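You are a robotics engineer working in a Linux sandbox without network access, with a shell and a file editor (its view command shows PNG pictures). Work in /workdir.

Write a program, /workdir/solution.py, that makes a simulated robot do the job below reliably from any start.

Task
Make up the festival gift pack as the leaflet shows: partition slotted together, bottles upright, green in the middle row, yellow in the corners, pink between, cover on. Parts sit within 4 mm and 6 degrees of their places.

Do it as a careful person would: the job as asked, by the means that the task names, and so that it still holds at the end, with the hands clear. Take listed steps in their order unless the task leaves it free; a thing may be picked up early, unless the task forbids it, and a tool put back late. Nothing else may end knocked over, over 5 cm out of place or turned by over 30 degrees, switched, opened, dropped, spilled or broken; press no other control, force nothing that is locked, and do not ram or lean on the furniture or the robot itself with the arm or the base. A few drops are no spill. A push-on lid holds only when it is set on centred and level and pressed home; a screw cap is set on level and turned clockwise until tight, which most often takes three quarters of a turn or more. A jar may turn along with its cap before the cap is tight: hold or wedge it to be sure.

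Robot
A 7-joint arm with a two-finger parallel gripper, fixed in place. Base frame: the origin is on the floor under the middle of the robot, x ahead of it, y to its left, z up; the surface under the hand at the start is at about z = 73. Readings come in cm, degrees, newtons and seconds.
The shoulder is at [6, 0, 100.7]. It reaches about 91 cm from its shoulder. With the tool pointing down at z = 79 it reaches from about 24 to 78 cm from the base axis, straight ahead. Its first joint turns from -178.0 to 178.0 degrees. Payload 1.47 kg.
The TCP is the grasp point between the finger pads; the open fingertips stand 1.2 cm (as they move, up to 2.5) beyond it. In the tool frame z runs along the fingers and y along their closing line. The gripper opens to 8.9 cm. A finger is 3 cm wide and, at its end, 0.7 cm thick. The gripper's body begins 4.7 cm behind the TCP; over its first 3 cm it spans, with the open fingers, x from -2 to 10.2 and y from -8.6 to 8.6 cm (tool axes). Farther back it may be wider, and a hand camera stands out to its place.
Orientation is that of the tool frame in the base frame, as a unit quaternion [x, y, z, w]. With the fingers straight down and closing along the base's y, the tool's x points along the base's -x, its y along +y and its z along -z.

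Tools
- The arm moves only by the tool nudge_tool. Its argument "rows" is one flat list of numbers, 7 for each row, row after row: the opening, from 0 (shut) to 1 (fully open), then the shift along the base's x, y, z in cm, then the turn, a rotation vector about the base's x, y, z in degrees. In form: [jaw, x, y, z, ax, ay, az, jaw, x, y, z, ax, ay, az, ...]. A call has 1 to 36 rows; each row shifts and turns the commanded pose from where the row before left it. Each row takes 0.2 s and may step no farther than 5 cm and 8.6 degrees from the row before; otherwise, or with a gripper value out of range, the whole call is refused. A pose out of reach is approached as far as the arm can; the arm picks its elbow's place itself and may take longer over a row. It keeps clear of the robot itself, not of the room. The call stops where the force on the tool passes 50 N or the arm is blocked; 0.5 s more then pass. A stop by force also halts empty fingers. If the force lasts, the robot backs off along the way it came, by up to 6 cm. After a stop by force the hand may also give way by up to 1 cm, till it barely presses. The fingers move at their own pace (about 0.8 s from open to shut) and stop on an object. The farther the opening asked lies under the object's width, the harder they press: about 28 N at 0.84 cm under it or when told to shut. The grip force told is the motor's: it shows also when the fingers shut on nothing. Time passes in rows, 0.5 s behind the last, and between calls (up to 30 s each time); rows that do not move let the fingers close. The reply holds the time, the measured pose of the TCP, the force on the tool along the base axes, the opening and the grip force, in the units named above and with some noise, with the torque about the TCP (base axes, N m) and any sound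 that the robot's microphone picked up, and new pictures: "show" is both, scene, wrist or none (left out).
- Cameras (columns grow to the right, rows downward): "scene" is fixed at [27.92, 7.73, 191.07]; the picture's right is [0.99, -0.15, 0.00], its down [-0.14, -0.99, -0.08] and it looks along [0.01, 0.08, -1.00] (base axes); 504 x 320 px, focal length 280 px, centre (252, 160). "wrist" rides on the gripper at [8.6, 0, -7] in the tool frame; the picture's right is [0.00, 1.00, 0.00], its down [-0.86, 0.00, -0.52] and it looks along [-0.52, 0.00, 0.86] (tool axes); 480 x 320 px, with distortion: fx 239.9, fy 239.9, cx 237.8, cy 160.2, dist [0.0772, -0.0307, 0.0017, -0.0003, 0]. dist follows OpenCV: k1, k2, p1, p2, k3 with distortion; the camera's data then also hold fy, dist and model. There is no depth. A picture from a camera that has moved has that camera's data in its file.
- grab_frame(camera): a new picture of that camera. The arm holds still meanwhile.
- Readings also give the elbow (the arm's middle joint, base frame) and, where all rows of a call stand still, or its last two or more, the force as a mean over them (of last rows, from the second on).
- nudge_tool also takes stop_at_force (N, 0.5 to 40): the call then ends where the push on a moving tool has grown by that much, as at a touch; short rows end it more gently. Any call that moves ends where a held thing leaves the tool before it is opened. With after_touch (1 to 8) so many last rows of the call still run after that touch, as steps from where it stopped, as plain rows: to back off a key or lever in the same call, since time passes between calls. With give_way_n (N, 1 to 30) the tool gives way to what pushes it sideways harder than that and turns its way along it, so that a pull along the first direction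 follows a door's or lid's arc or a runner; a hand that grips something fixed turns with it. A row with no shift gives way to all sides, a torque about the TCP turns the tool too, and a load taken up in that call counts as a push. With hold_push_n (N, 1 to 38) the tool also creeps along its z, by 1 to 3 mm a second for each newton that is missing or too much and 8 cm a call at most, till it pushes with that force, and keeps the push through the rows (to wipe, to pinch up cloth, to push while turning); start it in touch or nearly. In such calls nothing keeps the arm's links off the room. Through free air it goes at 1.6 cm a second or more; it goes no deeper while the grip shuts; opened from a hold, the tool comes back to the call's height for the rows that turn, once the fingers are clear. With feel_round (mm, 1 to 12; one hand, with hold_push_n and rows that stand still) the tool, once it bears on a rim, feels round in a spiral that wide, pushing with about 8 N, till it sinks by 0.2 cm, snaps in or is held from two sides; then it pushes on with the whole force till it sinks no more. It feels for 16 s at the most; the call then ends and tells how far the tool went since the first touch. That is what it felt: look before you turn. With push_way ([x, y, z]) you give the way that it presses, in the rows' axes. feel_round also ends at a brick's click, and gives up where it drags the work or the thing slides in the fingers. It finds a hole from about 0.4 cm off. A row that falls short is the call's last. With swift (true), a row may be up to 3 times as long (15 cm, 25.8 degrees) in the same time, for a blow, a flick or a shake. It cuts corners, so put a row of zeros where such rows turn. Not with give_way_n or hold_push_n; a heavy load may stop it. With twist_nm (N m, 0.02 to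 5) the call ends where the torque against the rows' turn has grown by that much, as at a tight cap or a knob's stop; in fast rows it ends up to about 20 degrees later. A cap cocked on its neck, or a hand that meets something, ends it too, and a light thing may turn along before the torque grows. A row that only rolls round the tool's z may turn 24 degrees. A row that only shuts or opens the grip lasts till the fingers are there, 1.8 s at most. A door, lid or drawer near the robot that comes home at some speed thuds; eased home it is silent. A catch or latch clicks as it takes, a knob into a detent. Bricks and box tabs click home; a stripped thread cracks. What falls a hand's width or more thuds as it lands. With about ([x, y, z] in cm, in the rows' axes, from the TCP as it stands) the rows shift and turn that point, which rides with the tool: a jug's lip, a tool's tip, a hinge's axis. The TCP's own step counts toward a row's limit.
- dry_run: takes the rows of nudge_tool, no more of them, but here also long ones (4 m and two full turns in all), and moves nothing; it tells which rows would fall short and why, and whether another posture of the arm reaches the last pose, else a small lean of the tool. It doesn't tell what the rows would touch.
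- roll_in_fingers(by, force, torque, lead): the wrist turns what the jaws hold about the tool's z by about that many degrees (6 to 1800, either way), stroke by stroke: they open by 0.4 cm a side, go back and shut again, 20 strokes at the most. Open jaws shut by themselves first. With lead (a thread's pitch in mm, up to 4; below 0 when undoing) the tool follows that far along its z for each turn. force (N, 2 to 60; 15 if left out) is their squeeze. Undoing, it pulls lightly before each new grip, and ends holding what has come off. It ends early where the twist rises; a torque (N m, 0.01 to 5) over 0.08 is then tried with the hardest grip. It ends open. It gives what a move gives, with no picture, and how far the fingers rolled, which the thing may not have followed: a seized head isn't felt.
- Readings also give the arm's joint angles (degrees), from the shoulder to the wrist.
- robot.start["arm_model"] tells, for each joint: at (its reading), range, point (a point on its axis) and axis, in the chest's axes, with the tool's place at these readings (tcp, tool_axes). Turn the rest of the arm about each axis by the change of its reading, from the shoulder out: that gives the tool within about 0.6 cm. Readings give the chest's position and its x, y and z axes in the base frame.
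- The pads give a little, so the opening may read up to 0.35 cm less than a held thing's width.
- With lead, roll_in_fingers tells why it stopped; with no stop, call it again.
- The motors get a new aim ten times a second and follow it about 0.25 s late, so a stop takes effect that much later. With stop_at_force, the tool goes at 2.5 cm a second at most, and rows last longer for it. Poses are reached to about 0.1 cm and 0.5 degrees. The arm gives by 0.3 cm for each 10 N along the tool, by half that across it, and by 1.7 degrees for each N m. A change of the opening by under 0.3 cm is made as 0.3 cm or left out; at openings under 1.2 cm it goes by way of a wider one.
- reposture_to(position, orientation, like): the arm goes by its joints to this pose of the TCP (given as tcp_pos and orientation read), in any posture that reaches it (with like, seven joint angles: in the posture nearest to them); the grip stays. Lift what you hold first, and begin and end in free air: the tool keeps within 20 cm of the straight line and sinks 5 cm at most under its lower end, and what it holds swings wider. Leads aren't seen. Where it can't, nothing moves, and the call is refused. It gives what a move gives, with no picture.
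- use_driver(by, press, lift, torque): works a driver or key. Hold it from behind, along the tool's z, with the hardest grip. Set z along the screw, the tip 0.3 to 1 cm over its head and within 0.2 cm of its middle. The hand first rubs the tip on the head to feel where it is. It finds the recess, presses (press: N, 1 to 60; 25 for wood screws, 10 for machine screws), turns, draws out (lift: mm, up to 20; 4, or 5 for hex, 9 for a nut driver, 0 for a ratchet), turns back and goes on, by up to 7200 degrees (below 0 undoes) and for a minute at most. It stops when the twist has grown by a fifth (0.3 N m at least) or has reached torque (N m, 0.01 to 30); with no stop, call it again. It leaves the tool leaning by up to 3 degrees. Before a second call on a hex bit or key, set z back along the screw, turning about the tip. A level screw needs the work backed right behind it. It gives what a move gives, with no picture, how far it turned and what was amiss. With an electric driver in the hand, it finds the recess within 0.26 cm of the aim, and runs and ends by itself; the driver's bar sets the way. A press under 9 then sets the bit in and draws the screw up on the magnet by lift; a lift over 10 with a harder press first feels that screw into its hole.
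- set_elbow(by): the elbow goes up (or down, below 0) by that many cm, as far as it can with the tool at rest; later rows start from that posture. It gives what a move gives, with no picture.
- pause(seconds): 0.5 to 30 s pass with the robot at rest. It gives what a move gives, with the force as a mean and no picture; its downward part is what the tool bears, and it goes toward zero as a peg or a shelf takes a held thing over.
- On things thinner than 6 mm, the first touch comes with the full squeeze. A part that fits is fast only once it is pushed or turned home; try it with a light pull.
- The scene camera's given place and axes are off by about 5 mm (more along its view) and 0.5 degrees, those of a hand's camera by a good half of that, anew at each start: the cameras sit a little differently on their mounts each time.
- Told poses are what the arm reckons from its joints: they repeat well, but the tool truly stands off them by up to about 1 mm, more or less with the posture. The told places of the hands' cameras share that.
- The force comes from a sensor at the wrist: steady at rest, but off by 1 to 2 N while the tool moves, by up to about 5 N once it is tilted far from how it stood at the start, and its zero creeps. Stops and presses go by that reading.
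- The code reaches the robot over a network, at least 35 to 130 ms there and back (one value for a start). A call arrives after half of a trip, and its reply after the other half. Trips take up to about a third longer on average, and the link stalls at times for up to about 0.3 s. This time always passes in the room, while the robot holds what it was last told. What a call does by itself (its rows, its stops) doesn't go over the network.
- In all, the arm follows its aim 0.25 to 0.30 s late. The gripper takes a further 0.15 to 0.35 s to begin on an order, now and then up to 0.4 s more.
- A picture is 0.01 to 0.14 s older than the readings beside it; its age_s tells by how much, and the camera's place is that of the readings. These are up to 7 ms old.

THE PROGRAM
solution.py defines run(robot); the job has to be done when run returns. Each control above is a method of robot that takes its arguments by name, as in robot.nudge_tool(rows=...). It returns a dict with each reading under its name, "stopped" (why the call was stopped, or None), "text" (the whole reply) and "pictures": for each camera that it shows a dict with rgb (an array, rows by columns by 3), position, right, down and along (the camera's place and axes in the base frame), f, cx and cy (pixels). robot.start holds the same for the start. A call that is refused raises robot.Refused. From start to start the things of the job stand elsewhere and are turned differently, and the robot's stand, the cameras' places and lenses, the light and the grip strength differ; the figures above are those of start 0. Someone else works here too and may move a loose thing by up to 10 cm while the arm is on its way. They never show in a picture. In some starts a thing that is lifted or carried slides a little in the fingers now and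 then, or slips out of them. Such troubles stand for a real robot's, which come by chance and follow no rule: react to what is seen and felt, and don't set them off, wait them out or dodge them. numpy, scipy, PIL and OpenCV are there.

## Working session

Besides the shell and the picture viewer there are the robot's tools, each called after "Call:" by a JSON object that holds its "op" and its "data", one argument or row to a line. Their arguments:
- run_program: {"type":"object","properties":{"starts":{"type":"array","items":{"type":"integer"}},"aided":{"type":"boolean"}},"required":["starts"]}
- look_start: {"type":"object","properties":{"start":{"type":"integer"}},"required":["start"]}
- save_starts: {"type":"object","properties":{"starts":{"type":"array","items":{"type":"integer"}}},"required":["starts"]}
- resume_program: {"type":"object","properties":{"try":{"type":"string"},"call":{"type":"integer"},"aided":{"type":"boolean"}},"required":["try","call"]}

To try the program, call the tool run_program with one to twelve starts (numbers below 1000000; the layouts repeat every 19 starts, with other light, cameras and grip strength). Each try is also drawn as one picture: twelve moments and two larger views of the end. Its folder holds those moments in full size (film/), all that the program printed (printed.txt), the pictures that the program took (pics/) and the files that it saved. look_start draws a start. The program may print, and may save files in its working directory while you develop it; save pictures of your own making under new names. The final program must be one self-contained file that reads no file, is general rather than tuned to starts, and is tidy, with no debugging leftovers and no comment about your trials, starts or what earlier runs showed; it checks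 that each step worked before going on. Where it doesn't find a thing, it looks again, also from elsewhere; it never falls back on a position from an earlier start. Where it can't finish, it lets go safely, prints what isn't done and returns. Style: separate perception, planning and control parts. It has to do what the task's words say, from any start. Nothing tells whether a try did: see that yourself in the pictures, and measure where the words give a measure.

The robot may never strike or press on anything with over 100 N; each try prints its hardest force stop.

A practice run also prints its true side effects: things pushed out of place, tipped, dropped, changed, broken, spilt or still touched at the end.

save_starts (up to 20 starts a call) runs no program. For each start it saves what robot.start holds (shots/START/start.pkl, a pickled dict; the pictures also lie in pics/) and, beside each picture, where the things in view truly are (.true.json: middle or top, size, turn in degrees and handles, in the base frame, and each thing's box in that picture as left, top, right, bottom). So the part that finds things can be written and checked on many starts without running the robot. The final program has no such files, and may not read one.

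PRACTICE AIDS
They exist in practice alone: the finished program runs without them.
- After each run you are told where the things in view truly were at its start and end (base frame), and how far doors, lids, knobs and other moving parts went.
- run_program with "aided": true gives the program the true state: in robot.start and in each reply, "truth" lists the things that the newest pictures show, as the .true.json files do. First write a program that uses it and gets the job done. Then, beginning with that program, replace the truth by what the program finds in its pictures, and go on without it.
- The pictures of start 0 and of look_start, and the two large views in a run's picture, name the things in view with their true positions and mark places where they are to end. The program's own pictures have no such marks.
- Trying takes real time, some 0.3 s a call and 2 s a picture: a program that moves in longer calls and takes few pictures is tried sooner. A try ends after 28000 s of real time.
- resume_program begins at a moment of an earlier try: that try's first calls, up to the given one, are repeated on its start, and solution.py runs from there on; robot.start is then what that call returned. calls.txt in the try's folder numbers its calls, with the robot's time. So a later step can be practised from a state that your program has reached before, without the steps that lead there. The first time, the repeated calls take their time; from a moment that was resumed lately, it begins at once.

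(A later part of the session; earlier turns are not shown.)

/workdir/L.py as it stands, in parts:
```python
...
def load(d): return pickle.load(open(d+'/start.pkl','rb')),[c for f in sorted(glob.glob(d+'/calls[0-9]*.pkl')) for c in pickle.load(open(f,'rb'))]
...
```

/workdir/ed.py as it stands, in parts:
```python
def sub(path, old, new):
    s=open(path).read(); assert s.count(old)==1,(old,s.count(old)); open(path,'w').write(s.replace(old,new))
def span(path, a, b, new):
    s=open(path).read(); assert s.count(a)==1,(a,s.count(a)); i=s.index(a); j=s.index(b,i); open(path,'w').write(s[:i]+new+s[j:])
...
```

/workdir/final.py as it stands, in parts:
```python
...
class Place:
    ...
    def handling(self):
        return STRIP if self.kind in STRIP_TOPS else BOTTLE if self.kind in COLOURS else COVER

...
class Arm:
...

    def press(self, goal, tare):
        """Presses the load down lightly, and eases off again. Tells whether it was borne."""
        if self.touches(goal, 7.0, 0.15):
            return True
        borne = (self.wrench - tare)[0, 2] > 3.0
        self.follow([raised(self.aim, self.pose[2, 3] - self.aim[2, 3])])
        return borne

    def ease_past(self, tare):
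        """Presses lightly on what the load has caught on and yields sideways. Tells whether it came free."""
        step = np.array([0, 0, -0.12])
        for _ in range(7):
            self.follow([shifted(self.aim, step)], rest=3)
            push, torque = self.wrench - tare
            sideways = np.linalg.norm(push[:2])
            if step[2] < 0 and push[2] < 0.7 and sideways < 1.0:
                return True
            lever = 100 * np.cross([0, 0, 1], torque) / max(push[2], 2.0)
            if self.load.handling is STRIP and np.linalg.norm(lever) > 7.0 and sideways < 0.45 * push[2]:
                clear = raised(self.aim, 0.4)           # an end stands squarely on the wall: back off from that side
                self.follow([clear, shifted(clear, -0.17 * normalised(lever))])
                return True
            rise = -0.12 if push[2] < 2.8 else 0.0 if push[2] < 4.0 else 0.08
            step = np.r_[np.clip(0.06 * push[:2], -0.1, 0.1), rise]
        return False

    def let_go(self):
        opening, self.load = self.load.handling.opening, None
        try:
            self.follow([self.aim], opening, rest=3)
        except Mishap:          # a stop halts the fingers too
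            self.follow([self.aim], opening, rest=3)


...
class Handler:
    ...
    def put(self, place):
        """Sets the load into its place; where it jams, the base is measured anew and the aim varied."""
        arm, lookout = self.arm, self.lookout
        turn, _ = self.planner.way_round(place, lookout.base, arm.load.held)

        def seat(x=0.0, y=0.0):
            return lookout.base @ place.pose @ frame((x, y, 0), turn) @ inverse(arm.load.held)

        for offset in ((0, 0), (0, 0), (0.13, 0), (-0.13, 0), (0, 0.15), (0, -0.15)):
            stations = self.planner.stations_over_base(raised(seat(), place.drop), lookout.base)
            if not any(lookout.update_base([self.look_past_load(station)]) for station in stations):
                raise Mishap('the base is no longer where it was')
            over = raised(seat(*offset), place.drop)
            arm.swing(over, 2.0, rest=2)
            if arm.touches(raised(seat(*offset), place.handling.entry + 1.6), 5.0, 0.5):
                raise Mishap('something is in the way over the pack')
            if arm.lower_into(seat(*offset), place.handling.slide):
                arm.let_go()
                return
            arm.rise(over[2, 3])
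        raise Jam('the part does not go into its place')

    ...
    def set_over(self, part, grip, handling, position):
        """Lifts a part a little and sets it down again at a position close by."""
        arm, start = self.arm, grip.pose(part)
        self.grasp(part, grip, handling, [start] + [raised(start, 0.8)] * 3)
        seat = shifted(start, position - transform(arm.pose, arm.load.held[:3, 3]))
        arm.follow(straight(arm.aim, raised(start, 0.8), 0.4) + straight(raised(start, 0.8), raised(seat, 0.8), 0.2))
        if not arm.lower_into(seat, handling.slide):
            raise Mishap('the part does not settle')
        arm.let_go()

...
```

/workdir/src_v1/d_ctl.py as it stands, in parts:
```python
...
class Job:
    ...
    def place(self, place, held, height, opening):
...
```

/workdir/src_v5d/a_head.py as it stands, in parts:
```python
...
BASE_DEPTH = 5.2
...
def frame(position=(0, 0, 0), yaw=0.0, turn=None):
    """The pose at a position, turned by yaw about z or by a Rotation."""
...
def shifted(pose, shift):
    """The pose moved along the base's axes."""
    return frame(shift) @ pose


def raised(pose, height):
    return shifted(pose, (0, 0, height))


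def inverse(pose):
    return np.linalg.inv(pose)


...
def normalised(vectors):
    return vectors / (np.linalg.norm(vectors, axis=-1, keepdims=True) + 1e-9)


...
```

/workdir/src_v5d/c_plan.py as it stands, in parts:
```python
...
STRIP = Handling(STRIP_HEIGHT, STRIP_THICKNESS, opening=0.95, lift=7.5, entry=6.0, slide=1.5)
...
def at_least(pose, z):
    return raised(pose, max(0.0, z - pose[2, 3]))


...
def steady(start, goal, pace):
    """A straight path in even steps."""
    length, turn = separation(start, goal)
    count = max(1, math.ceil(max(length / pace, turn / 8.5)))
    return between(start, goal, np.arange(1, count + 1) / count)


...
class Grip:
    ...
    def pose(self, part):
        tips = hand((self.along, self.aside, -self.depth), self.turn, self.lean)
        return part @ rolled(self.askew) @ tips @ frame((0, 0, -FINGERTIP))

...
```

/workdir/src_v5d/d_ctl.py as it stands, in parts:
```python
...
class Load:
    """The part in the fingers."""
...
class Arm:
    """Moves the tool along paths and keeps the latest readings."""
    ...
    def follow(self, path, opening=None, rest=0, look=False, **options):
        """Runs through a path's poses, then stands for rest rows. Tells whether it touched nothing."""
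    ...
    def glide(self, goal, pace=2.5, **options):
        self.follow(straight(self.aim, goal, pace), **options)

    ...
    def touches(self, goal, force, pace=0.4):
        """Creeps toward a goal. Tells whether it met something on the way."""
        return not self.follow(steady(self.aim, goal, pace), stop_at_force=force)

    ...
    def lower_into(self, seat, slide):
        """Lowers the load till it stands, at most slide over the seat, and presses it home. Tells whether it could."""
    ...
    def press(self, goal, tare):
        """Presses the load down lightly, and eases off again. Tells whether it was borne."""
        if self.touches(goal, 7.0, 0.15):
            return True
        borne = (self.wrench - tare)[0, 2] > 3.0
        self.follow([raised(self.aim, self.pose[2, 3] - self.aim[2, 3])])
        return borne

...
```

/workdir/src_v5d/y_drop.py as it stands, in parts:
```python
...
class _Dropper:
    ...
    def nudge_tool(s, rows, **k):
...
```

```bash
cd /workdir; python - <<'E'
import cv2,numpy as np,glob,json
fs=sorted(glob.glob('runs/056_start108/pics/*_wrist.png'))
ks=[int(f.split('/')[-1][:3]) for f in fs]; print(ks[:75])
sel=[31,32,34,42,64,79,94,112,126]
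ims=[]
for k in sel:
    im=cv2.imread(f'runs/056_start108/pics/{k:03d}_wrist.png'); cv2.putText(im,str(k),(5,22),0,0.8,(0,0,255),2); ims.append(im)
cv2.imwrite('v/a.png',np.vstack([np.hstack(ims[i:i+3]) for i in (0,3,6)]))
E
sed -n 1,30p runs/056_start108/calls.txt | awk '{printf "%s:%s%s ", $1,$2,substr($4,1,1)}'
```

```text
[0, 4, 6, 9, 12, 13, 15, 16, 18, 19, 21, 24, 25, 26, 29, 31, 32, 34, 42, 64, 79, 94, 112, 126, 147, 148, 151, 152, 156, 158, 159, 160, 161, 163, 166, 167, 168, 175, 189, 190, 193, 194, 195, 202, 222, 235, 248, 261, 285, 305, 306, 309, 310, 313, 314, 317, 320, 321, 322, 323, 324, 327, 328, 329, 336, 344, 346, 349, 350, 351, 357, 366, 367, 370, 371]
1:2.0n 2:5.7r 3:6.8n 4:9.7r 5:10.9n 6:15.2r 7:17.2n 8:20.2r 9:21.4n 10:25.8n 11:28.2n 12:32.6n 13:36.8n 14:39.2n 15:43.6n 16:45.7r 17:46.9n 18:48.5n 19:50.6n 20:54.0r 21:55.2n 22:57.5r 23:58.9n 24:60.5n 25:62.7n 26:66.4n 27:67.2n 28:68.0n 29:70.2n 30:73.2n 
```

View /workdir/v/a.png

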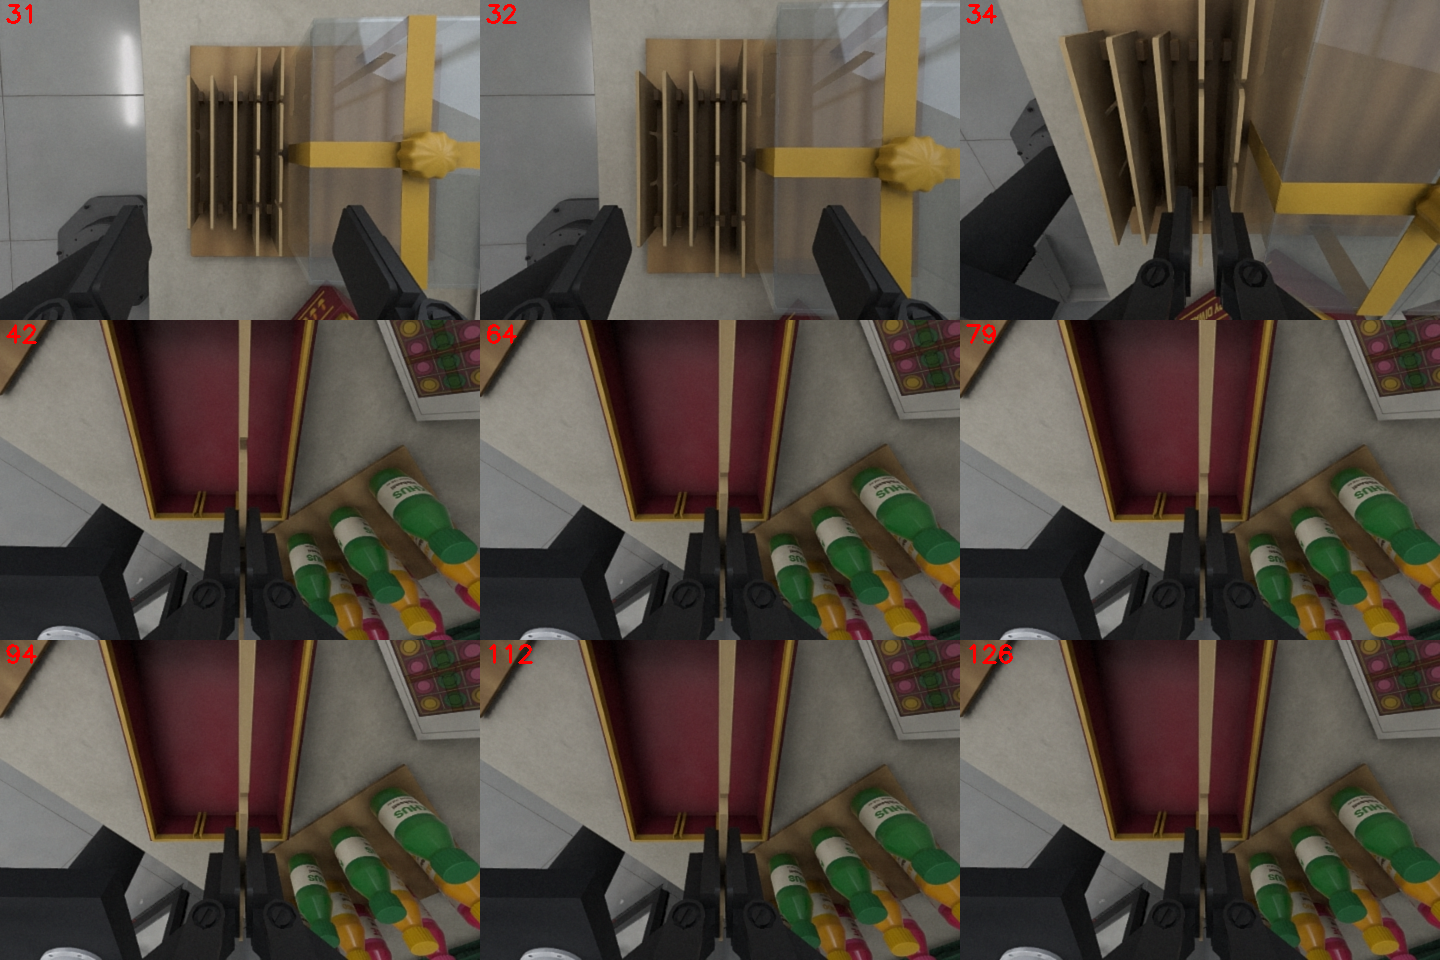

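```bash
cd /workdir; python - <<'E'
import glob,re,collections
for d in sorted(glob.glob('runs/049*')+glob.glob('runs/050*')+glob.glob('runs/057*')):
    log=open(d+'/log.txt').read().split('\n'); out=[]; cur=''
    for l in log:
        w=l.split()
        if len(w)<2: continue
        if w[1]=='gripped': cur='s' if float(w[2])<1 else 'b'; ev=''; 
        if cur=='s':
            if w[1]=='press': ev+='p'
            if w[1]=='down': ev+='d'
            if w[1]=='AGAIN': ev+='A'
            if w[1]=='home': out.append(ev); cur=''
    print(d[5:],out)
E
cat src/a_head.py src/b_see.py src/b_stray.py src/b_bottle.py src/c_plan.py src/d_ctl.py > solution.py
cat >> solution.py <<'E'

def note(*w):
    np.set_printoptions(precision=2,suppress=True); print(*w)
def run(robot):
    arm=Arm(robot,None,None); arm.opening=0; arm.load=Load(STRIP,None,[])
    seat=raised(arm.pose,-7.6); print(robot.start['text']); print(seat)
    print(arm.lower_into(seat,1.5))
    r=robot.nudge_tool(rows=[0,0,0,0,0,0,0]*2,show='wrist')
    for t in r['truth']:
        if 'base' in t['name'] or 'long' in t['name']: print(t)
E
```

```text
049_start60 ['d', 'd', 'd', 'd', 'd']
049_start61 ['dpppd', 'dpdppppd', 'd', 'd', 'd']
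049_start62 ['d', 'd', 'd', 'd', 'd']
049_start63 ['d', 'd', 'd', 'd', 'd']
049_start64 ['dppd', 'dppppd', 'd', 'd', 'd']
049_start65 ['dpd', 'd', 'd', 'd', 'd']
049_start66 ['d', 'd', 'd', 'd', 'd']
049_start67 ['d', 'd', 'd', 'd', 'd']
049_start68 ['d', 'd', 'd', 'd', 'dppd']
049_start69 ['d', 'd', 'd', 'd', 'd']
050_start70 ['d', 'dpd', 'd', 'd', 'd']
050_start71 ['d', 'd', 'd', 'd', 'd']
050_start72 ['d', 'd', 'd', 'd', 'd']
050_start73 ['d', 'd', 'd', 'd', 'd']
050_start74 ['d', 'dppd', 'dpd', 'd', 'dppd']
050_start75 ['d', 'd', 'd', 'd', 'd']
050_start76 ['d', 'd', 'd', 'dpd', 'dpd']
050_start77 ['d', 'd', 'd', 'd', 'd']
050_start78 ['d', 'd', 'd', 'd', 'd']
050_start79 ['d', 'd', 'd', 'd', 'd']
050_start80 ['d', 'dpd', 'd', 'd', 'd']
050_start81 ['d', 'd', 'd', 'd', 'd']
057_start108 ['d', 'dpppd', 'd', 'd', 'dpd']
```

Call:
{"op": "resume_program", "data": {
  "try": "056_start108",
  "call": 33,
  "aided": true
}}

```text
start 108: the program ran to its end; ended at 111 s after 20 calls; force stops 0; side effects: gift long is still touched; picture: runs/058_start108/film.png
truly, at the start (base frame, cm): gift pack base middle [36.4, 49.8, 76.0], turned 93.0 degrees; gift pack cover middle [18.8, 75.1, 79.5], turned -46.0 degrees; long partition strip middle [9.3, 66.0, 76.8], turned -46.0 degrees; long partition strip middle [11.0, 67.6, 76.8], turned -46.0 degrees; short partition strip middle [4.3, 61.2, 76.8], turned -46.0 degrees; short partition strip middle [6.0, 62.8, 76.8], turned -46.0 degrees; short partition strip middle [7.7, 64.4, 76.8], turned -46.0 degrees; mango sherbet bottle middle [50.1, 19.8, 80.0], turned 72.0 degrees; rose sherbet bottle middle [55.7, 14.2, 80.0], turned 63.0 degrees; rose sherbet bottle middle [61.1, 19.6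, 80.0], turned 45.0 degrees; mango sherbet bottle middle [55.4, 25.2, 80.0], turned 54.0 degrees; khus sherbet bottle middle [44.4, 25.5, 80.0], turned 18.0 degrees; khus sherbet bottle middle [49.7, 30.9, 80.0], turned 63.0 degrees; khus sherbet bottle middle [55.1, 36.2, 80.0], turned 45.0 degrees; khus sherbet bottle middle [58.9, 42.6, 80.0], turned -69.0 degrees; mango sherbet bottle middle [60.8, 30.6, 80.0], turned 36.0 degrees
truly, at the end (base frame, cm): gift pack base middle [36.4, 49.7, 76.0], turned 93.0 degrees; gift pack cover middle [18.8, 75.1, 79.5], turned -46.0 degrees; long partition strip middle [39.1, 49.8, 79.6], turned -88.0 degrees; long partition strip middle [11.0, 67.6, 76.8], turned -46.0 degrees; short partition strip middle [4.3, 61.2, 76.8], turned -46.0 degrees; short partition strip middle [6.0, 62.8, 76.8], turned -46.0 degrees; short partition strip middle [7.7, 64.4, 76.8], turned -46.0 degrees; mango sherbet bottle middle [50.1, 19.8, 80.0], turned 72.0 degrees; rose sherbet bottle middle [55.7, 14.2, 80.0], turned 63.0 degrees; rose sherbet bottle middle [61.1, 19.6, 80.0], turned 45.0 degrees; mango sherbet bottle middle [55.4, 25.2, 80.0], turned 54.0 degrees; khus sherbet bottle middle [44.4, 25.5, 80.0], turned 18.0 degrees; khus sherbet bottle middle [49.7, 30.9, 80.0], turned 63.0 degrees; khus sherbet bottle middle [55.1, 36.2, 80.0], turned 45.0 degrees; khus sherbet bottle middle [58.9, 42.6, 80.0], turned -69.0 degrees; mango sherbet bottle middle [60.8, 30.6, 80.0], turned 36.0 degrees
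time_s: 82.2
tcp_pos: [38.94, 50.19, 88.37]
orientation: [0.691, 0.722, 0.0, -0.001]
wrist_force: [-0.2, 0.2, -0.2]
torque: [-0.03, -0.04, 0.0]
finger_gap: 0.28
gripper_force: 16.8
joint angles: [72.4, 30.8, -19.7, 90.7, 11.7, 60.5, -43.0]
elbow: [13.5, 17.81, 123.3]
joints allow a turn about the tool's z of: [240.0, -140.0]
chest position: [0.0, -0.01, 100.69]
chest axes: [[1.0, 0.0, 0.0], [0.0, 1.0, 0.0], [0.0, 0.0, 1.0]]
[[-4.38561185e-02  9.99036811e-01 -1.44578410e-03  3.89400000e+01]
 [ 9.99036811e-01  4.38581209e-02  1.38370750e-03  5.01900000e+01]
 [ 1.44578410e-03 -1.38370750e-03 -9.99997998e-01  8.07700000e+01]
 [ 0.00000000e+00  0.00000000e+00  0.00000000e+00  1.00000000e+00]]
down [0.05 0.02 5.  ]
  press [39.01 50.19 85.65] [ 0.02 -0.39 -0.16] [0.06 0.   0.  ]
down [0.06 0.03 4.71]
  press [38.95 50.22 85.41] [ 1.03 -0.36  0.23] [-0.03 -0.07  0.11]
  press [39.04 50.24 85.32] [-0.12 -0.72  1.46] [0.16 0.   0.06]
  press [39.02 50.17 85.18] [0.36 0.43 1.71] [ 0.21 -0.02  0.05]
down [ 0.09 -0.2   4.23]
  press [39.05 49.95 84.93] [-0.06 -0.98  0.79] [ 0.08 -0.02  0.  ]
resync 0.1442442373199152
  press [39.06 49.94 84.9 ] [-0.18 -1.64  1.85] [0.14 0.03 0.01]
  press [39.02 49.84 84.67] [ 0.51 -0.22 -0.18] [ 0.05 -0.04  0.06]
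down [ 0.09 -0.29  2.85]
resync 0.16763054614240097
  press [39.01 49.81 83.64] [ 0.51  1.85 -0.41] [-0.04 -0.04  0.02]
  press [39.05 49.84 83.59] [-0.4  -1.74  1.57] [-0.09 -0.03  0.01]
resync 0.18551431211635006
  press [39.05 49.84 83.58] [-0.59 -2.08  3.37] [-0.19 -0.03  0.  ]
  press [39.   49.84 83.57] [1.22 0.32 2.63] [-0.15 -0.07  0.01]
resync 0.13865597715208672
  press [39.02 49.84 83.55] [ 0.26 -0.23  4.28] [-0.19 -0.05  0.01]
resync 0.13098778569011227
  press [39.02 49.83 83.5 ] [0.53 0.39 2.84] [-0.15 -0.04  0.01]
  press [39.04 49.84 83.49] [-0.41  0.21  3.13] [-0.16  0.   -0.01]
False
{'name': 'gift pack base', 'centre': [36.4, 49.7, 76.0], 'size': [23.1, 17.8, 6.0], 'yaw': 93.0, 'tilt': 0, 'foot_top_z': [73.0, 79.0]}
{'name': 'long partition strip', 'centre': [39.1, 49.8, 79.6], 'size': [20.7, 0.3, 6.0], 'yaw': -88.0, 'tilt': 4, 'foot_top_z': [75.8, 83.3]}
{'name': 'long partition strip', 'centre': [11.0, 67.6, 76.8], 'size': [20.7, 0.3, 6.0], 'yaw': -46.0, 'tilt': 0, 'foot_top_z': [73.8, 79.8]}
```

```bash
cd /workdir; cat > bench.py <<'E'

LOG=[]
def note(*w):
    np.set_printoptions(precision=2,suppress=True); LOG.append(' '.join(map(str,w)))
class New(Arm):
    def lower_into(self, seat, slide):
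        tare, below = self.wrench, raised(seat, -0.5)
        if self.load.handling is STRIP:
            self.touches(raised(seat, BASE_DEPTH + 0.1), 3.5, 0.25)
            if not self.feel_down(tare, 0.7):
                return False
        for _ in range(8):
            below[:2, 3] = self.aim[:2, 3]
            top = at_least(below, self.aim[2, 3])
            near = raised(below, min(top[2, 3] - below[2, 3], 0.9))
            if self.follow([top] + steady(top, near, 0.35) + steady(near, below, 0.15), stop_at_force=3.5):
                return False
            note('down', self.pose[:3, 3] - seat[:3, 3])
            if self.pose[2, 3] - seat[2, 3] < slide:
                return self.press(raised(below, -0.2), tare)
            if not self.feel_down(tare, 0.4):
                return False
        return False

    def feel_down(self, tare, depth):
        level, step = self.pose[2, 3] - depth, np.array([0, 0, -0.12])
        for _ in range(7 + round(20 * depth)):
            self.follow([shifted(self.aim, step)], rest=3)
            push, torque = self.wrench - tare
            sideways = np.linalg.norm(push[:2])
            note('  press', self.pose[:3, 3], push, torque)
            if self.pose[2, 3] < level and push[2] < 0.7 and sideways < 1.0:
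                return True
            rise = -0.12 if push[2] < 2.8 else 0.0 if push[2] < 4.0 else 0.08
            step = np.r_[np.clip(0.06 * push[:2], -0.1, 0.1) * (sideways > 0.7), rise]
            lever = 100 * np.cross([0, 0, 1], torque) / max(push[2], 1.5)
            if np.linalg.norm(lever) > 7.0:
                step += -0.08 * normalised(lever)
                step[2] = 0.08
        return False

def run(robot):
    import pickle
    arm=Arm(robot,None,None); arm.opening=0; arm.load=Load(STRIP,None,[])
    seat=shifted(arm.pose,(0.09,-0.27,-7.6))
    def tilt():
        r=robot.nudge_tool(rows=[0,0,0,0,0,0,0],show='wrist')
        s=min((t for t in r['truth'] if 'long' in t['name']),key=lambda t:abs(t['centre'][0]-39))
        b=[t for t in r['truth'] if 'base' in t['name']]
        return s['tilt'],s['centre'],b and b[0]['centre']
    for cls,off in TRIALS:
        arm.__class__={'o':Arm,'n':New}[cls]
        aim=seat@frame((off[0],off[1],0)); arm.glide(raised(aim,7.6),0.5,rest=3); t0=arm.reply['time_s']; LOG.append(f'--- {cls} {off}')
        ok=arm.lower_into(aim,1.5)
        print(cls,off,ok,'t',round(arm.reply['time_s']-t0),np.round((inverse(seat)@arm.pose)[:3,3],2),tilt())
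        if ok:
            arm.follow([arm.aim],0.95,rest=3); arm.glide(seat,0.2,rest=2); arm.follow([arm.aim],0.0,rest=5); arm.glide(raised(arm.aim,7.6),0.7)
        else:
            arm.glide(raised(arm.aim,9-(arm.aim-seat)[2,3]),0.7)
            cross=shifted(seat,(-2.65,0,0))@frame(yaw=-70); arm.glide(raised(cross,9)); arm.touches(raised(cross,4.5),9.0,0.15)
            arm.follow([arm.aim],0.6,rest=3); arm.glide(raised(cross,5.2),0.2,rest=2); arm.follow([arm.aim],0.0,rest=5)
            arm.glide(raised(cross,9),0.7); arm.glide(raised(seat,9))
    open('bench.txt','w').write('\n'.join(LOG))
E
mk(){ cat src/a_head.py src/b_see.py src/b_stray.py src/b_bottle.py src/c_plan.py src/d_ctl.py bench.py > solution.py; echo "TRIALS=$1" >> solution.py; }
mk "[('n',(0,0))]+[(c,o) for o in [(0.25,0),(-0.25,0),(0,0.2),(0,-0.2),(0.4,0),(-0.4,0.1)] for c in 'no']"; python -c "import solution"
```

```text
(no output)
```

Call:
{"op": "resume_program", "data": {
  "try": "056_start108",
  "call": 33,
  "aided": true
}}

```text
start 108: the program ran to its end; ended at 526 s after 241 calls; force stops 0; side effects: gift long is still touched; picture: runs/059_start108/film.png
truly, at the start (base frame, cm): gift pack base middle [36.4, 49.8, 76.0], turned 93.0 degrees; gift pack cover middle [18.8, 75.1, 79.5], turned -46.0 degrees; long partition strip middle [9.3, 66.0, 76.8], turned -46.0 degrees; long partition strip middle [11.0, 67.6, 76.8], turned -46.0 degrees; short partition strip middle [4.3, 61.2, 76.8], turned -46.0 degrees; short partition strip middle [6.0, 62.8, 76.8], turned -46.0 degrees; short partition strip middle [7.7, 64.4, 76.8], turned -46.0 degrees; mango sherbet bottle middle [50.1, 19.8, 80.0], turned 72.0 degrees; rose sherbet bottle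 middle [55.7, 14.2, 80.0], turned 63.0 degrees; rose sherbet bottle middle [61.1, 19.6, 80.0], turned 45.0 degrees; mango sherbet bottle middle [55.4, 25.2, 80.0], turned 54.0 degrees; khus sherbet bottle middle [44.4, 25.5, 80.0], turned 18.0 degrees; khus sherbet bottle middle [49.7, 30.9, 80.0], turned 63.0 degrees; khus sherbet bottle middle [55.1, 36.2, 80.0], turned 45.0 degrees; khus sherbet bottle middle [58.9, 42.6, 80.0], turned -69.0 degrees; mango sherbet bottle middle [60.8, 30.6, 80.0], turned 36.0 degrees
truly, at the end (base frame, cm): gift pack base middle [36.4, 49.7, 76.0], turned 93.0 degrees; gift pack cover middle [18.8, 75.1, 79.5], turned -46.0 degrees; long partition strip middle [39.0, 49.8, 85.8], turned -88.0 degrees; long partition strip middle [11.0, 67.6, 76.8], turned -46.0 degrees; short partition strip middle [4.3, 61.2, 76.8], turned -46.0 degrees; short partition strip middle [6.0, 62.8, 76.8], turned -46.0 degrees; short partition strip middle [7.7, 64.4, 76.8], turned -46.0 degrees; mango sherbet bottle middle [50.1, 19.8, 80.0], turned 72.0 degrees; rose sherbet bottle middle [55.7, 14.2, 80.0], turned 63.0 degrees; rose sherbet bottle middle [61.1, 19.6, 80.0], turned 45.0 degrees; mango sherbet bottle middle [55.4, 25.2, 80.0], turned 54.0 degrees; khus sherbet bottle middle [44.4, 25.5, 80.0], turned 18.0 degrees; khus sherbet bottle middle [49.7, 30.9, 80.0], turned 63.0 degrees; khus sherbet bottle middle [55.1, 36.2, 80.0], turned 45.0 degrees; khus sherbet bottle middle [58.9, 42.6, 80.0], turned -69.0 degrees; mango sherbet bottle middle [60.8, 30.6, 80.0], turned 36.0 degrees
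n (0, 0) True t 18 [0.26 0.06 0.08] (0, [39.1, 50.0, 76.8], [36.5, 49.8, 76.0])
n (0.25, 0) True t 20 [-0.11  0.02 -0.  ] (0, [39.1, 49.8, 76.8], [36.4, 49.8, 76.0])
o (0.25, 0) False t 16 [ 0.15 -0.13 -2.45] (15, [38.9, 50.4, 79.4], [36.4, 49.8, 76.0])
n (-0.25, 0) True t 24 [0.24 0.03 0.04] (0, [39.1, 50.0, 76.8], [36.4, 49.8, 76.0])
o (-0.25, 0) False t 27 [ 0.28  0.01 -3.31] (6, [39.1, 50.1, 80.2], [36.4, 49.8, 76.0])
n (0, 0.2) True t 18 [-0.08  0.01  0.01] (0, [39.1, 49.9, 76.8], [36.4, 49.7, 76.0])
o (0, 0.2) True t 11 [ 0.    0.14 -0.03] (0, [39.2, 49.9, 76.8], [36.5, 49.7, 76.0])
n (0, -0.2) True t 24 [-0.06 -0.1  -0.04] (0, [39.0, 49.9, 76.8], [36.4, 49.7, 76.0])
o (0, -0.2) True t 12 [-0.09 -0.19 -0.04] (0, [38.9, 49.8, 76.8], [36.3, 49.7, 76.0])
n (0.4, 0) True t 25 [-0.05 -0.09 -0.01] (0, [39.0, 49.8, 76.8], [36.3, 49.7, 76.0])
o (0.4, 0) False t 14 [ 0.23  0.04 -2.5 ] (15, [39.1, 50.5, 79.4], [36.4, 49.7, 76.0])
n (-0.4, 0.1) True t 28 [ 0.1   0.01 -0.02] (0, [39.1, 49.9, 76.8], [36.4, 49.7, 76.0])
o (-0.4, 0.1) False t 16 [-0.43  0.09 -2.44] (16, [39.2, 49.1, 79.4], [36.4, 49.7, 76.0])
```

```bash
cd /workdir; awk '/^--- /{n++} n==1||n==2||n==4||n==12' runs/059_start108/bench.txt | sed -E 's/ +/ /g' | cut -c1-90; python - <<'E'
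import glob,re
out=[]
n=0
for d in sorted(glob.glob('runs/0[2-5]*')):
    try: log=open(d+'/log.txt').read().split('\n')
    except: continue
    if any('DROPPED' in l for l in log): continue
    cur=''
    for l in log:
        w=l.split()
        if len(w)<3: continue
        if w[1]=='gripped':
            try: g=float(w[2]); cur='s' if g<1 else 'b' if g<3.2 else 'c'
            except: cur=''
        if w[1]=='home' and cur:
            m=re.search(r'\[(.*?)\]',l)
            if not m: continue
            v=[float(x) for x in m.group(1).split()]; n+=cur=='s'
            if v[2]>0.2: out.append((d[5:],cur,v))
print(n); print([o for o in out if o[1]=='s']); print(sorted(o[2][2] for o in out if o[1]!='s'))
E
```

```text
--- n (0, 0)
 press [39.08 49.91 85.91] [-0.08 -0.22 -0.15] [0.04 0.03 0.01]
 press [39.09 49.92 85.84] [ 0. -0.08 0.37] [0.04 0.03 0.01]
 press [39.08 49.95 85.8 ] [0. 0.61 1.57] [-0.07 0.01 0.02]
resync 0.13964240043769724
 press [39.08 50.03 85.66] [0.09 1.58 2.67] [-0.13 0.03 0.01]
 press [39.07 50.05 85.54] [0.15 1.91 2.73] [-0.14 0. 0.02]
 press [39.06 50.14 85.39] [-0.48 0.78 1.96] [-0.13 0.03 0.04]
resync 0.1456637223195867
 press [39.06 50.15 85.22] [-0.39 0.68 0.22] [0.05 0.01 0.05]
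down [ 0.02 0.26 -0.08]
--- n (0.25, 0)
 press [38.98 50.17 85.99] [0.06 0.23 0.19] [-0.04 0.02 0. ]
 press [39.01 50.23 85.93] [0.12 0.08 1.45] [ 0.21 -0.01 0. ]
 press [38.97 50.09 85.89] [ 0.03 -0.1 0.29] [0. 0.01 0.01]
 press [38.99 50.08 85.87] [ 0.04 -1.12 1.82] [0.1 0.04 0.01]
 press [38.99 49.97 85.7 ] [ 0.15 -0.98 1.82] [0.08 0.04 0.02]
resync 0.13542445409348727
 press [38.99 49.95 85.68] [ 0.01 -1.36 2.15] [0.14 0.02 0.02]
 press [39.01 49.9 85.58] [ 0.02 -1.49 2.67] [0.16 0.04 0.04]
 press [39.01 49.79 85.34] [ 0.78 -0.1 -0.05] [ 0.02 -0.03 0.06]
down [ 0.03 -0.31 -0. ]
--- n (-0.25, 0)
 press [38.96 49.67 85.95] [ 0.11 -0.09 -0.01] [0.04 0.03 0. ]
 press [38.96 49.7 85.91] [0.04 0.33 1.68] [-0.15 0.03 0. ]
 press [38.98 49.74 85.91] [ 0.01 -0.17 0.99] [-0.05 0. 0.01]
 press [38.97 49.76 85.88] [-0.06 0.64 1.87] [-0.16 -0.01 0. ]
 press [38.98 49.83 85.86] [-0.04 -0.09 0.52] [0.03 0.02 0.01]
 press [38.97 49.87 85.82] [0.13 0.84 0.86] [-0.04 -0.01 0.02]
resync 0.14760575066322162
 press [38.96 49.94 85.72] [0.16 1.67 2.67] [-0.14 -0.01 0.02]
 press [38.98 50.02 85.55] [0.01 0.96 1.96] [-0.1 -0.02 0.02]
 press [38.98 50.05 85.51] [0.06 1.1 2.33] [-0.17 -0.04 0. ]
resync 0.14543640936740976
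 press [39.01 50.18 85.44] [ 0.11 -0.01 -0.05] [0.02 0.03 0. ]
 press [39.01 50.16 85.35] [ 0.1 -0.04 0.11] [0.04 0.02 0.01]
down [-0.03 0.49 0.11]
--- n (-0.4, 0.1)
 press [39.14 49.52 85.93] [0.01 0.02 0.24] [-0.05 0.02 -0.01]
 press [39.14 49.54 85.9 ] [0.12 0.52 1.66] [-0.15 0.02 -0.01]
 press [39.16 49.57 85.88] [0.16 0.07 0.89] [-0.1 0.03 -0.02]
 press [39.15 49.58 85.87] [0.08 0.39 1.82] [-0.16 0.01 0. ]
 press [39.17 49.6 85.89] [-0.01 -0.45 1.18] [-0.1 -0.03 -0.01]
 press [39.15 49.62 85.85] [-0.15 0.2 1.96] [-0.15 -0.03 0. ]
 press [39.18 49.73 85.84] [-0.08 -0.42 0.48] [ 0. -0.01 -0.01]
 press [39.17 49.75 85.79] [-0.1 0.29 1.84] [-0.16 -0.03 0. ]
 press [39.17 49.83 85.77] [ 0.08 -0.08 0.3 ] [ 0.04 0.04 -0.01]
 press [39.15 49.85 85.7 ] [-0.07 0.47 0.15] [ 0. -0.01 0. ]
 press [39.1 49.88 85.66] [-0.45 1.84 1.53] [-0.01 0.01 0. ]
 press [39.09 49.95 85.55] [-0.67 1.39 2.95] [-0.17 0.01 0.04]
 press [39.09 49.95 85.35] [-0.51 0.37 0.7 ] [0.03 0.03 0.02]
 press [39.06 49.99 85.27] [-0.43 -0.17 -0.11] [0. 0.04 0.01]
down [-0.12 0.46 0.18]
253
[('023_start10', 's', [0.01, 0.0, 0.33]), ('023_start10', 's', [0.01, 0.01, 0.34]), ('023_start36', 's', [-0.04, 0.04, 0.51]), ('023_start38', 's', [0.01, -0.05, 0.47]), ('023_start39', 's', [0.04, -0.05, 0.51]), ('023_start9', 's', [0.03, 0.06, 0.3]), ('023_start9', 's', [0.06, 0.03, 0.39]), ('033_start45', 's', [0.05, 0.07, 0.61]), ('033_start46', 's', [-0.04, -0.04, 0.25]), ('033_start46', 's', [0.01, -0.0, 0.7]), ('033_start48', 's', [0.09, 0.04, 0.73]), ('033_start49', 's', [-0.0, 0.03, 0.7]), ('033_start51', 's', [0.0, 0.01, 0.7]), ('040_start52', 's', [-0.04, 0.02, 0.23]), ('040_start54', 's', [0.05, 0.06, 0.41]), ('040_start54', 's', [0.05, 0.08, 0.95]), ('040_start57', 's', [0.03, 0.04, 0.66]), ('040_start57', 's',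 [0.09, 0.08, 0.52]), ('040_start59', 's', [0.02, -0.0, 0.74]), ('049_start69', 's', [0.01, 0.04, 0.55]), ('050_start71', 's', [0.01, 0.07, 0.34])]
[0.21, 0.24, 0.26, 0.26, 0.28, 0.29, 0.29, 0.3, 0.3, 0.31, 0.35, 0.36, 0.37, 0.38, 0.41, 0.41, 0.45, 0.45, 0.46, 0.46, 0.47, 0.49, 0.5, 0.5, 0.51, 0.51, 0.52, 0.56, 0.56, 0.58, 0.58, 0.59, 0.73, 0.96]
```

```bash
cd /workdir; cat > e_tmp.py <<'E'
from ed import *
span(D,"    def lower_into(self, seat, slide):","    def press(self, goal, tare):",'''    def lower_into(self, seat):
        """Lowers the load till it stands on its seat, and presses it home. Tells whether it could."""
        tare, below = self.wrench, raised(seat, -0.5)
        if self.load.handling is STRIP:     # an end on the base's wall would turn it in the fingers before a stop came
            self.touches(raised(seat, BASE_DEPTH + 1.0), 3.5)
            if not self.feel_down(tare, self.aim[2, 3] - seat[2, 3] - BASE_DEPTH + 0.6):
                return False
            below[:2, 3] = self.aim[:2, 3]
        for _ in range(8):
            top = at_least(below, self.aim[2, 3])
            near = raised(below, min(top[2, 3] - below[2, 3], 0.9))
            if self.follow([top] + steady(top, near, 0.35) + steady(near, below, 0.15), stop_at_force=3.5):
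                return False
            note('down', self.pose[:3, 3] - seat[:3, 3])
            if self.pose[2, 3] - seat[2, 3] < self.load.handling.slide:
                return self.press(raised(below, -0.2), tare)
            if not self.feel_down(tare):
                return False
            below[:2, 3] = self.aim[:2, 3]
        return False

''')
span(D,"    def ease_past(self, tare):","    def let_go(self):",'''    def feel_down(self, tare, depth=0.0):
        """Steps down by a depth or more, yielding sideways to what the load meets. Tells whether it came free."""
        level, step = self.aim[2, 3] - depth, np.array([0, 0, -0.12])
        for _ in range(7 + round(18 * depth)):
            self.follow([shifted(self.aim, step)], rest=3)
            push, torque = self.wrench - tare
            sideways = np.linalg.norm(push[:2])
            note('  press', self.pose[:3, 3], push, torque)
            if step[2] < 0 and self.aim[2, 3] < level + 0.1 and push[2] < 0.7 and sideways < 1.0:
                return True
            rise = -0.12 if push[2] < 2.8 else 0.0 if push[2] < 4.0 else 0.08
            step = np.r_[np.clip(0.06 * push[:2], -0.1, 0.1) * (sideways > 0.7), rise]
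            across = self.pose[:3, 1]
            if self.load.handling is STRIP and push[2] > 0.8 and abs(torque @ across) > 0.1:
                loaded_end = np.sign(torque @ across) * np.cross([0, 0, 1], across)
                step = np.r_[step[:2] - 0.08 * loaded_end[:2], 0.06]
        return False

''')
sub(D,"arm.lower_into(seat(*offset), place.handling.slide)","arm.lower_into(seat(*offset))")
sub(D,"arm.lower_into(seat, handling.slide)","arm.lower_into(seat)")
E
python e_tmp.py; ./build.sh; awk 'length>120' final.py
python - <<'E'
s=open('/workdir/bench.py').read()
a=s.index('class New'); b=s.index('def run(')
s=s[:a]+s[b:]
s=s.replace("    for cls,off in TRIALS:\n        arm.__class__={'o':Arm,'n':New}[cls]\n","    for off in TRIALS:\n        cls=''\n")
s=s.replace("frame((off[0],off[1],0))","frame((off[0],off[1],off[2]))").replace("arm.lower_into(aim,1.5)","arm.lower_into(aim)").replace("shifted(arm.pose,(0.09,-0.27,-7.6))","shifted(arm.pose,SHIFT)")
s=s.replace("'long' in t['name']),key=lambda t:abs(t['centre'][0]-39))","'strip' in t['name']),key=lambda t:np.linalg.norm(np.subtract(t['centre'],seat[:3,3])[:2]))")
open('/workdir/bench.py','w').write(s)
E
cat > mkb.sh <<'E'
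cat src/a_head.py src/b_see.py src/b_stray.py src/b_bottle.py src/c_plan.py src/d_ctl.py bench.py > solution.py; echo "SHIFT=$1" >> solution.py; echo "TRIALS=$2" >> solution.py; python -c "import solution"
E
bash mkb.sh "(0.09,-0.2,-7.6)" "[(0,0,0),(0.25,0,0),(-0.25,0,0),(0,0.2,0),(0,-0.2,0),(0.4,-0.1,0),(-0.4,0.1,0),(0.25,0.1,0.9),(-0.25,-0.1,0.6),(0.15,0.15,0),(-0.15,-0.15,0),(0,0.3,0),(0.55,0,0)]"
```

```text
(no output)
```

Call:
{"op": "resume_program", "data": {
  "try": "056_start108",
  "call": 33,
  "aided": true
}}

```text
start 108: the program ran to its end; ended at 624 s after 341 calls; force stops 0; side effects: gift long is still touched; picture: runs/060_start108/film.png
truly, at the start (base frame, cm): gift pack base middle [36.4, 49.8, 76.0], turned 93.0 degrees; gift pack cover middle [18.8, 75.1, 79.5], turned -46.0 degrees; long partition strip middle [9.3, 66.0, 76.8], turned -46.0 degrees; long partition strip middle [11.0, 67.6, 76.8], turned -46.0 degrees; short partition strip middle [4.3, 61.2, 76.8], turned -46.0 degrees; short partition strip middle [6.0, 62.8, 76.8], turned -46.0 degrees; short partition strip middle [7.7, 64.4, 76.8], turned -46.0 degrees; mango sherbet bottle middle [50.1, 19.8, 80.0], turned 72.0 degrees; rose sherbet bottle middle [55.7, 14.2, 80.0], turned 63.0 degrees; rose sherbet bottle middle [61.1, 19.6, 80.0], turned 45.0 degrees; mango sherbet bottle middle [55.4, 25.2, 80.0], turned 54.0 degrees; khus sherbet bottle middle [44.4, 25.5, 80.0], turned 18.0 degrees; khus sherbet bottle middle [49.7, 30.9, 80.0], turned 63.0 degrees; khus sherbet bottle middle [55.1, 36.2, 80.0], turned 45.0 degrees; khus sherbet bottle middle [58.9, 42.6, 80.0], turned -69.0 degrees; mango sherbet bottle middle [60.8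, 30.6, 80.0], turned 36.0 degrees
truly, at the end (base frame, cm): gift pack base middle [36.4, 49.8, 76.0], turned 93.0 degrees; gift pack cover middle [18.8, 75.1, 79.5], turned -46.0 degrees; long partition strip middle [39.1, 49.8, 84.5], turned -87.0 degrees; long partition strip middle [11.0, 67.6, 76.8], turned -46.0 degrees; short partition strip middle [4.3, 61.2, 76.8], turned -46.0 degrees; short partition strip middle [6.0, 62.8, 76.8], turned -46.0 degrees; short partition strip middle [7.7, 64.4, 76.8], turned -46.0 degrees; mango sherbet bottle middle [50.1, 19.8, 80.0], turned 72.0 degrees; rose sherbet bottle middle [55.7, 14.2, 80.0], turned 63.0 degrees; rose sherbet bottle middle [61.1, 19.6, 80.0], turned 45.0 degrees; mango sherbet bottle middle [55.4, 25.2, 80.0], turned 54.0 degrees; khus sherbet bottle middle [44.4, 25.5, 80.0], turned 18.0 degrees; khus sherbet bottle middle [49.7, 30.9, 80.0], turned 63.0 degrees; khus sherbet bottle middle [55.1, 36.2, 80.0], turned 45.0 degrees; khus sherbet bottle middle [58.9, 42.6, 80.0], turned -69.0 degrees; mango sherbet bottle middle [60.8, 30.6, 80.0], turned 36.0 degrees
 (0, 0, 0) True t 26 [0.13 0.03 0.06] (0, [39.1, 49.9, 76.8], [36.4, 49.8, 76.0])
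 (0.25, 0, 0) True t 31 [-0.18 -0.01 -0.02] (0, [39.1, 49.8, 76.8], [36.4, 49.8, 76.0])
 (-0.25, 0, 0) True t 30 [ 0.1   0.04 -0.02] (0, [39.1, 49.9, 76.8], [36.4, 49.8, 76.0])
 (0, 0.2, 0) True t 25 [-0.07  0.12 -0.  ] (0, [39.2, 49.8, 76.8], [36.5, 49.7, 76.0])
 (0, -0.2, 0) True t 30 [ 0.06  0.03 -0.02] (0, [39.1, 49.8, 76.8], [36.5, 49.6, 76.0])
 (0.4, -0.1, 0) True t 37 [-0.13  0.01  0.01] (0, [39.1, 49.7, 76.8], [36.5, 49.6, 76.0])
 (-0.4, 0.1, 0) False t 51 [ 0.03  0.05 -4.43] (4, [39.1, 49.6, 81.3], [36.4, 49.7, 76.0])
 (0.25, 0.1, 0.9) True t 24 [ 0.23  0.02 -0.02] (0, [39.1, 49.8, 76.8], [36.4, 49.7, 76.0])
 (-0.25, -0.1, 0.6) True t 27 [ 0.06 -0.03  0.  ] (0, [39.0, 49.9, 76.8], [36.4, 49.7, 76.0])
 (0.15, 0.15, 0) True t 27 [0.02 0.06 0.01] (0, [39.1, 50.0, 76.8], [36.5, 49.8, 76.0])
 (-0.15, -0.15, 0) True t 26 [-0.21 -0.05  0.02] (0, [39.0, 49.9, 76.8], [36.4, 49.8, 76.0])
 (0, 0.3, 0) True t 30 [-0.    0.01  0.03] (0, [39.1, 49.9, 76.8], [36.4, 49.7, 76.0])
 (0.55, 0, 0) True t 34 [-0.02 -0.06  0.06] (0, [39.0, 49.8, 76.8], [36.4, 49.8, 76.0])
```

```bash
cd /workdir; awk '/^--- /{n++} n==7' runs/060_start108/bench.txt | sed -E 's/ +/ /g' | cut -c1-90; echo; for r in 049_start68 050_start74 050_start76 057_start108; do grep -E "press|down" runs/$r/log.txt | sed -E 's/ +/ /g' | awk '/press/{if(p!="")print p; p=""; print; next}{p=$0}' | head -12 | cut -c1-90; echo; done
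```

```text
--- (-0.4, 0.1, 0)
 press [39.12 49.59 86.84] [-0.01 -0.17 0.26] [0.08 0.02 0. ]
 press [39.1 49.61 86.74] [ 0.02 -0.07 0.28] [0.04 0. 0.01]
 press [39.09 49.58 86.63] [ 0.02 -0.2 0.23] [ 0.07 -0.01 0. ]
 press [39.09 49.61 86.52] [ 0.12 -0.08 0.2 ] [0.04 0.04 0. ]
 press [39.1 49.6 86.43] [ 0.18 -0.13 -0.03] [0.05 0.02 0. ]
 press [39.13 49.61 86.24] [ 0.1 -0.16 0.01] [0.03 0.03 0. ]
 press [39.13 49.61 86.12] [ 0.04 -0.21 0.01] [ 0.04 -0.01 0.01]
 press [39.14 49.61 86.02] [-0.02 -0.06 -0.04] [0.04 0.01 0.01]
 press [39.12 49.61 85.93] [-0.12 -0.24 0.32] [0. 0. 0.]
resync 0.13592880332454763
 press [39.12 49.62 85.9 ] [-0.14 0.31 1.8 ] [-0.11 0. 0.01]
 press [39.12 49.69 85.88] [-0.04 -0.11 1.46] [-0.06 0. 0.01]
 press [39.13 49.71 85.77] [0.01 0.58 2.45] [-0.09 0.02 0.01]
 press [39.12 49.7 85.71] [0.11 0.78 2.57] [-0.08 0.02 0.02]
 press [39.11 49.67 85.56] [-0.03 0.51 2.18] [-0.08 -0.01 0. ]
 press [39.11 49.73 85.43] [-0.06 0.9 2.42] [-0.12 -0.03 0.01]
 press [39.11 49.79 85.45] [-0.08 -0.55 1.19] [-0.05 -0.04 0. ]
 press [39.12 49.87 85.36] [-0.14 -0.52 2.01] [-0.14 -0.05 0. ]
resync 0.16390407683143993
 press [39.14 49.88 85.34] [-0.35 -1.84 0.99] [-0.14 -0.01 0. ]
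 press [39.14 49.88 85.34] [-0.24 -2.72 0.41] [-0.13 0. 0. ]
resync 0.13137168230082752
 press [39.13 49.86 85.36] [-0.14 -0.87 1. ] [-0.14 -0.01 -0.01]
 press [39.12 49.85 85.38] [-0.05 -0.15 0.89] [-0.06 0.02 -0.01]
 press [39.11 49.86 85.35] [-0.08 0.46 2.01] [-0.15 0. 0. ]
 press [39.13 49.89 85.3 ] [-0.06 -0.75 1.19] [-0.16 0.02 -0.01]
resync 0.16610487005284513
 press [39.13 49.89 85.3 ] [-0.07 -2.59 0.02] [-0.15 0.01 -0.01]
resync 0.21038450513286888
 press [39.04 49.91 85.33] [ 0.19 -1.41 1.13] [-0.13 0. 0. ]
 press [39.05 49.89 85.35] [0.11 0.22 1.28] [-0.04 0. 0. ]
 press [39.04 49.91 85.32] [0.08 0.49 2.12] [-0.13 -0.01 0.01]
 press [39.04 49.9 85.32] [0.03 0.91 2.31] [-0.12 0. 0.01]
resync 0.22448938871541496
 press [39.09 49.93 85.28] [-0.43 -2.68 1.68] [-0.12 0.05 0. ]
 press [39.01 49.97 85.33] [ 0.43 -2.04 -0.3 ] [-0.13 -0.02 -0.02]
resync 0.1844150132423584
 press [39.1 49.98 85.29] [-0.52 -1.37 1.24] [-0.07 0.04 0.01]
 press [39.1 49.88 85.24] [0.17 0.65 2.01] [-0.13 0.03 0.01]
 press [39.1 49.89 85.21] [0.17 0.85 2.5 ] [-0.11 0.01 0.01]
resync 0.1485126871973314
 press [39.12 50.01 85.19] [ 0.1 -1.53 0.97] [-0.07 0.05 0.01]
resync 0.1920084373146199
 press [39.04 50.05 85.18] [ 0.5 -0.97 1.57] [-0.13 0.07 0.01]
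 press [39.08 50.02 85.2 ] [0.18 0.09 1.11] [-0.05 0.05 -0.01]

#114 down [ 0.1 -0.01 1.9 ]
#115 press [29.3 29.84 82.7 ] [ 2.13 -0.46 -0.14] [ 0. -0.1 -0.05]
#116 press [29.38 29.81 82.54] [-0.16 -0.08 0.08] [ 0.02 -0.05 0. ]

#54 down [-0.04 -0.08 2.44]
#55 press [34.06 33.34 83.67] [ 2.22 -0.04 0.89] [ 0.01 -0.13 -0.01]
#56 press [34.12 33.32 83.43] [ 0.59 0.23 -0.04] [-0.01 -0.02 -0.02]
#77 down [0.11 0.02 2.46]
#78 press [36.76 34.09 83.13] [ 0.38 -0.86 0.53] [ 0. -0.01 -0.02]
#119 down [0.08 0. 2.47]
#120 press [35.68 39.36 83.26] [-0.56 -2.81 2.43] [-0.08 -0.03 -0.06]
#121 press [35.56 39.27 83.05] [ 0.02 -0.39 0.55] [ 0.01 -0.01 0. ]

#97 down [-0.01 0.03 5.17]
#98 press [33.16 39.17 85.82] [0.11 0.19 2.22] [ 0.05 0.16 -0.01]
#120 down [0.02 0.1 5.16]
#121 press [29.55 29.14 85.88] [-0.02 0.56 2.05] [ 0.13 0.09 -0.06]

#54 down [ 0.09 -0.01 4.85]
#55 press [33.71 49.47 86.06] [ 0.3 -1.07 1.33] [0.06 0.02 0.04]
#56 press [33.75 49.45 86. ] [ 0.01 -1.41 2.41] [0.18 0.03 0.06]
#57 press [33.73 49.37 85.77] [ 0.76 -0.13 0.02] [0.02 0.04 0.04]
#145 down [0.16 0.02 2.46]
#146 press [36.24 55.32 83.03] [ 0.22 -0.75 0.39] [0.02 0.04 0. ]
```

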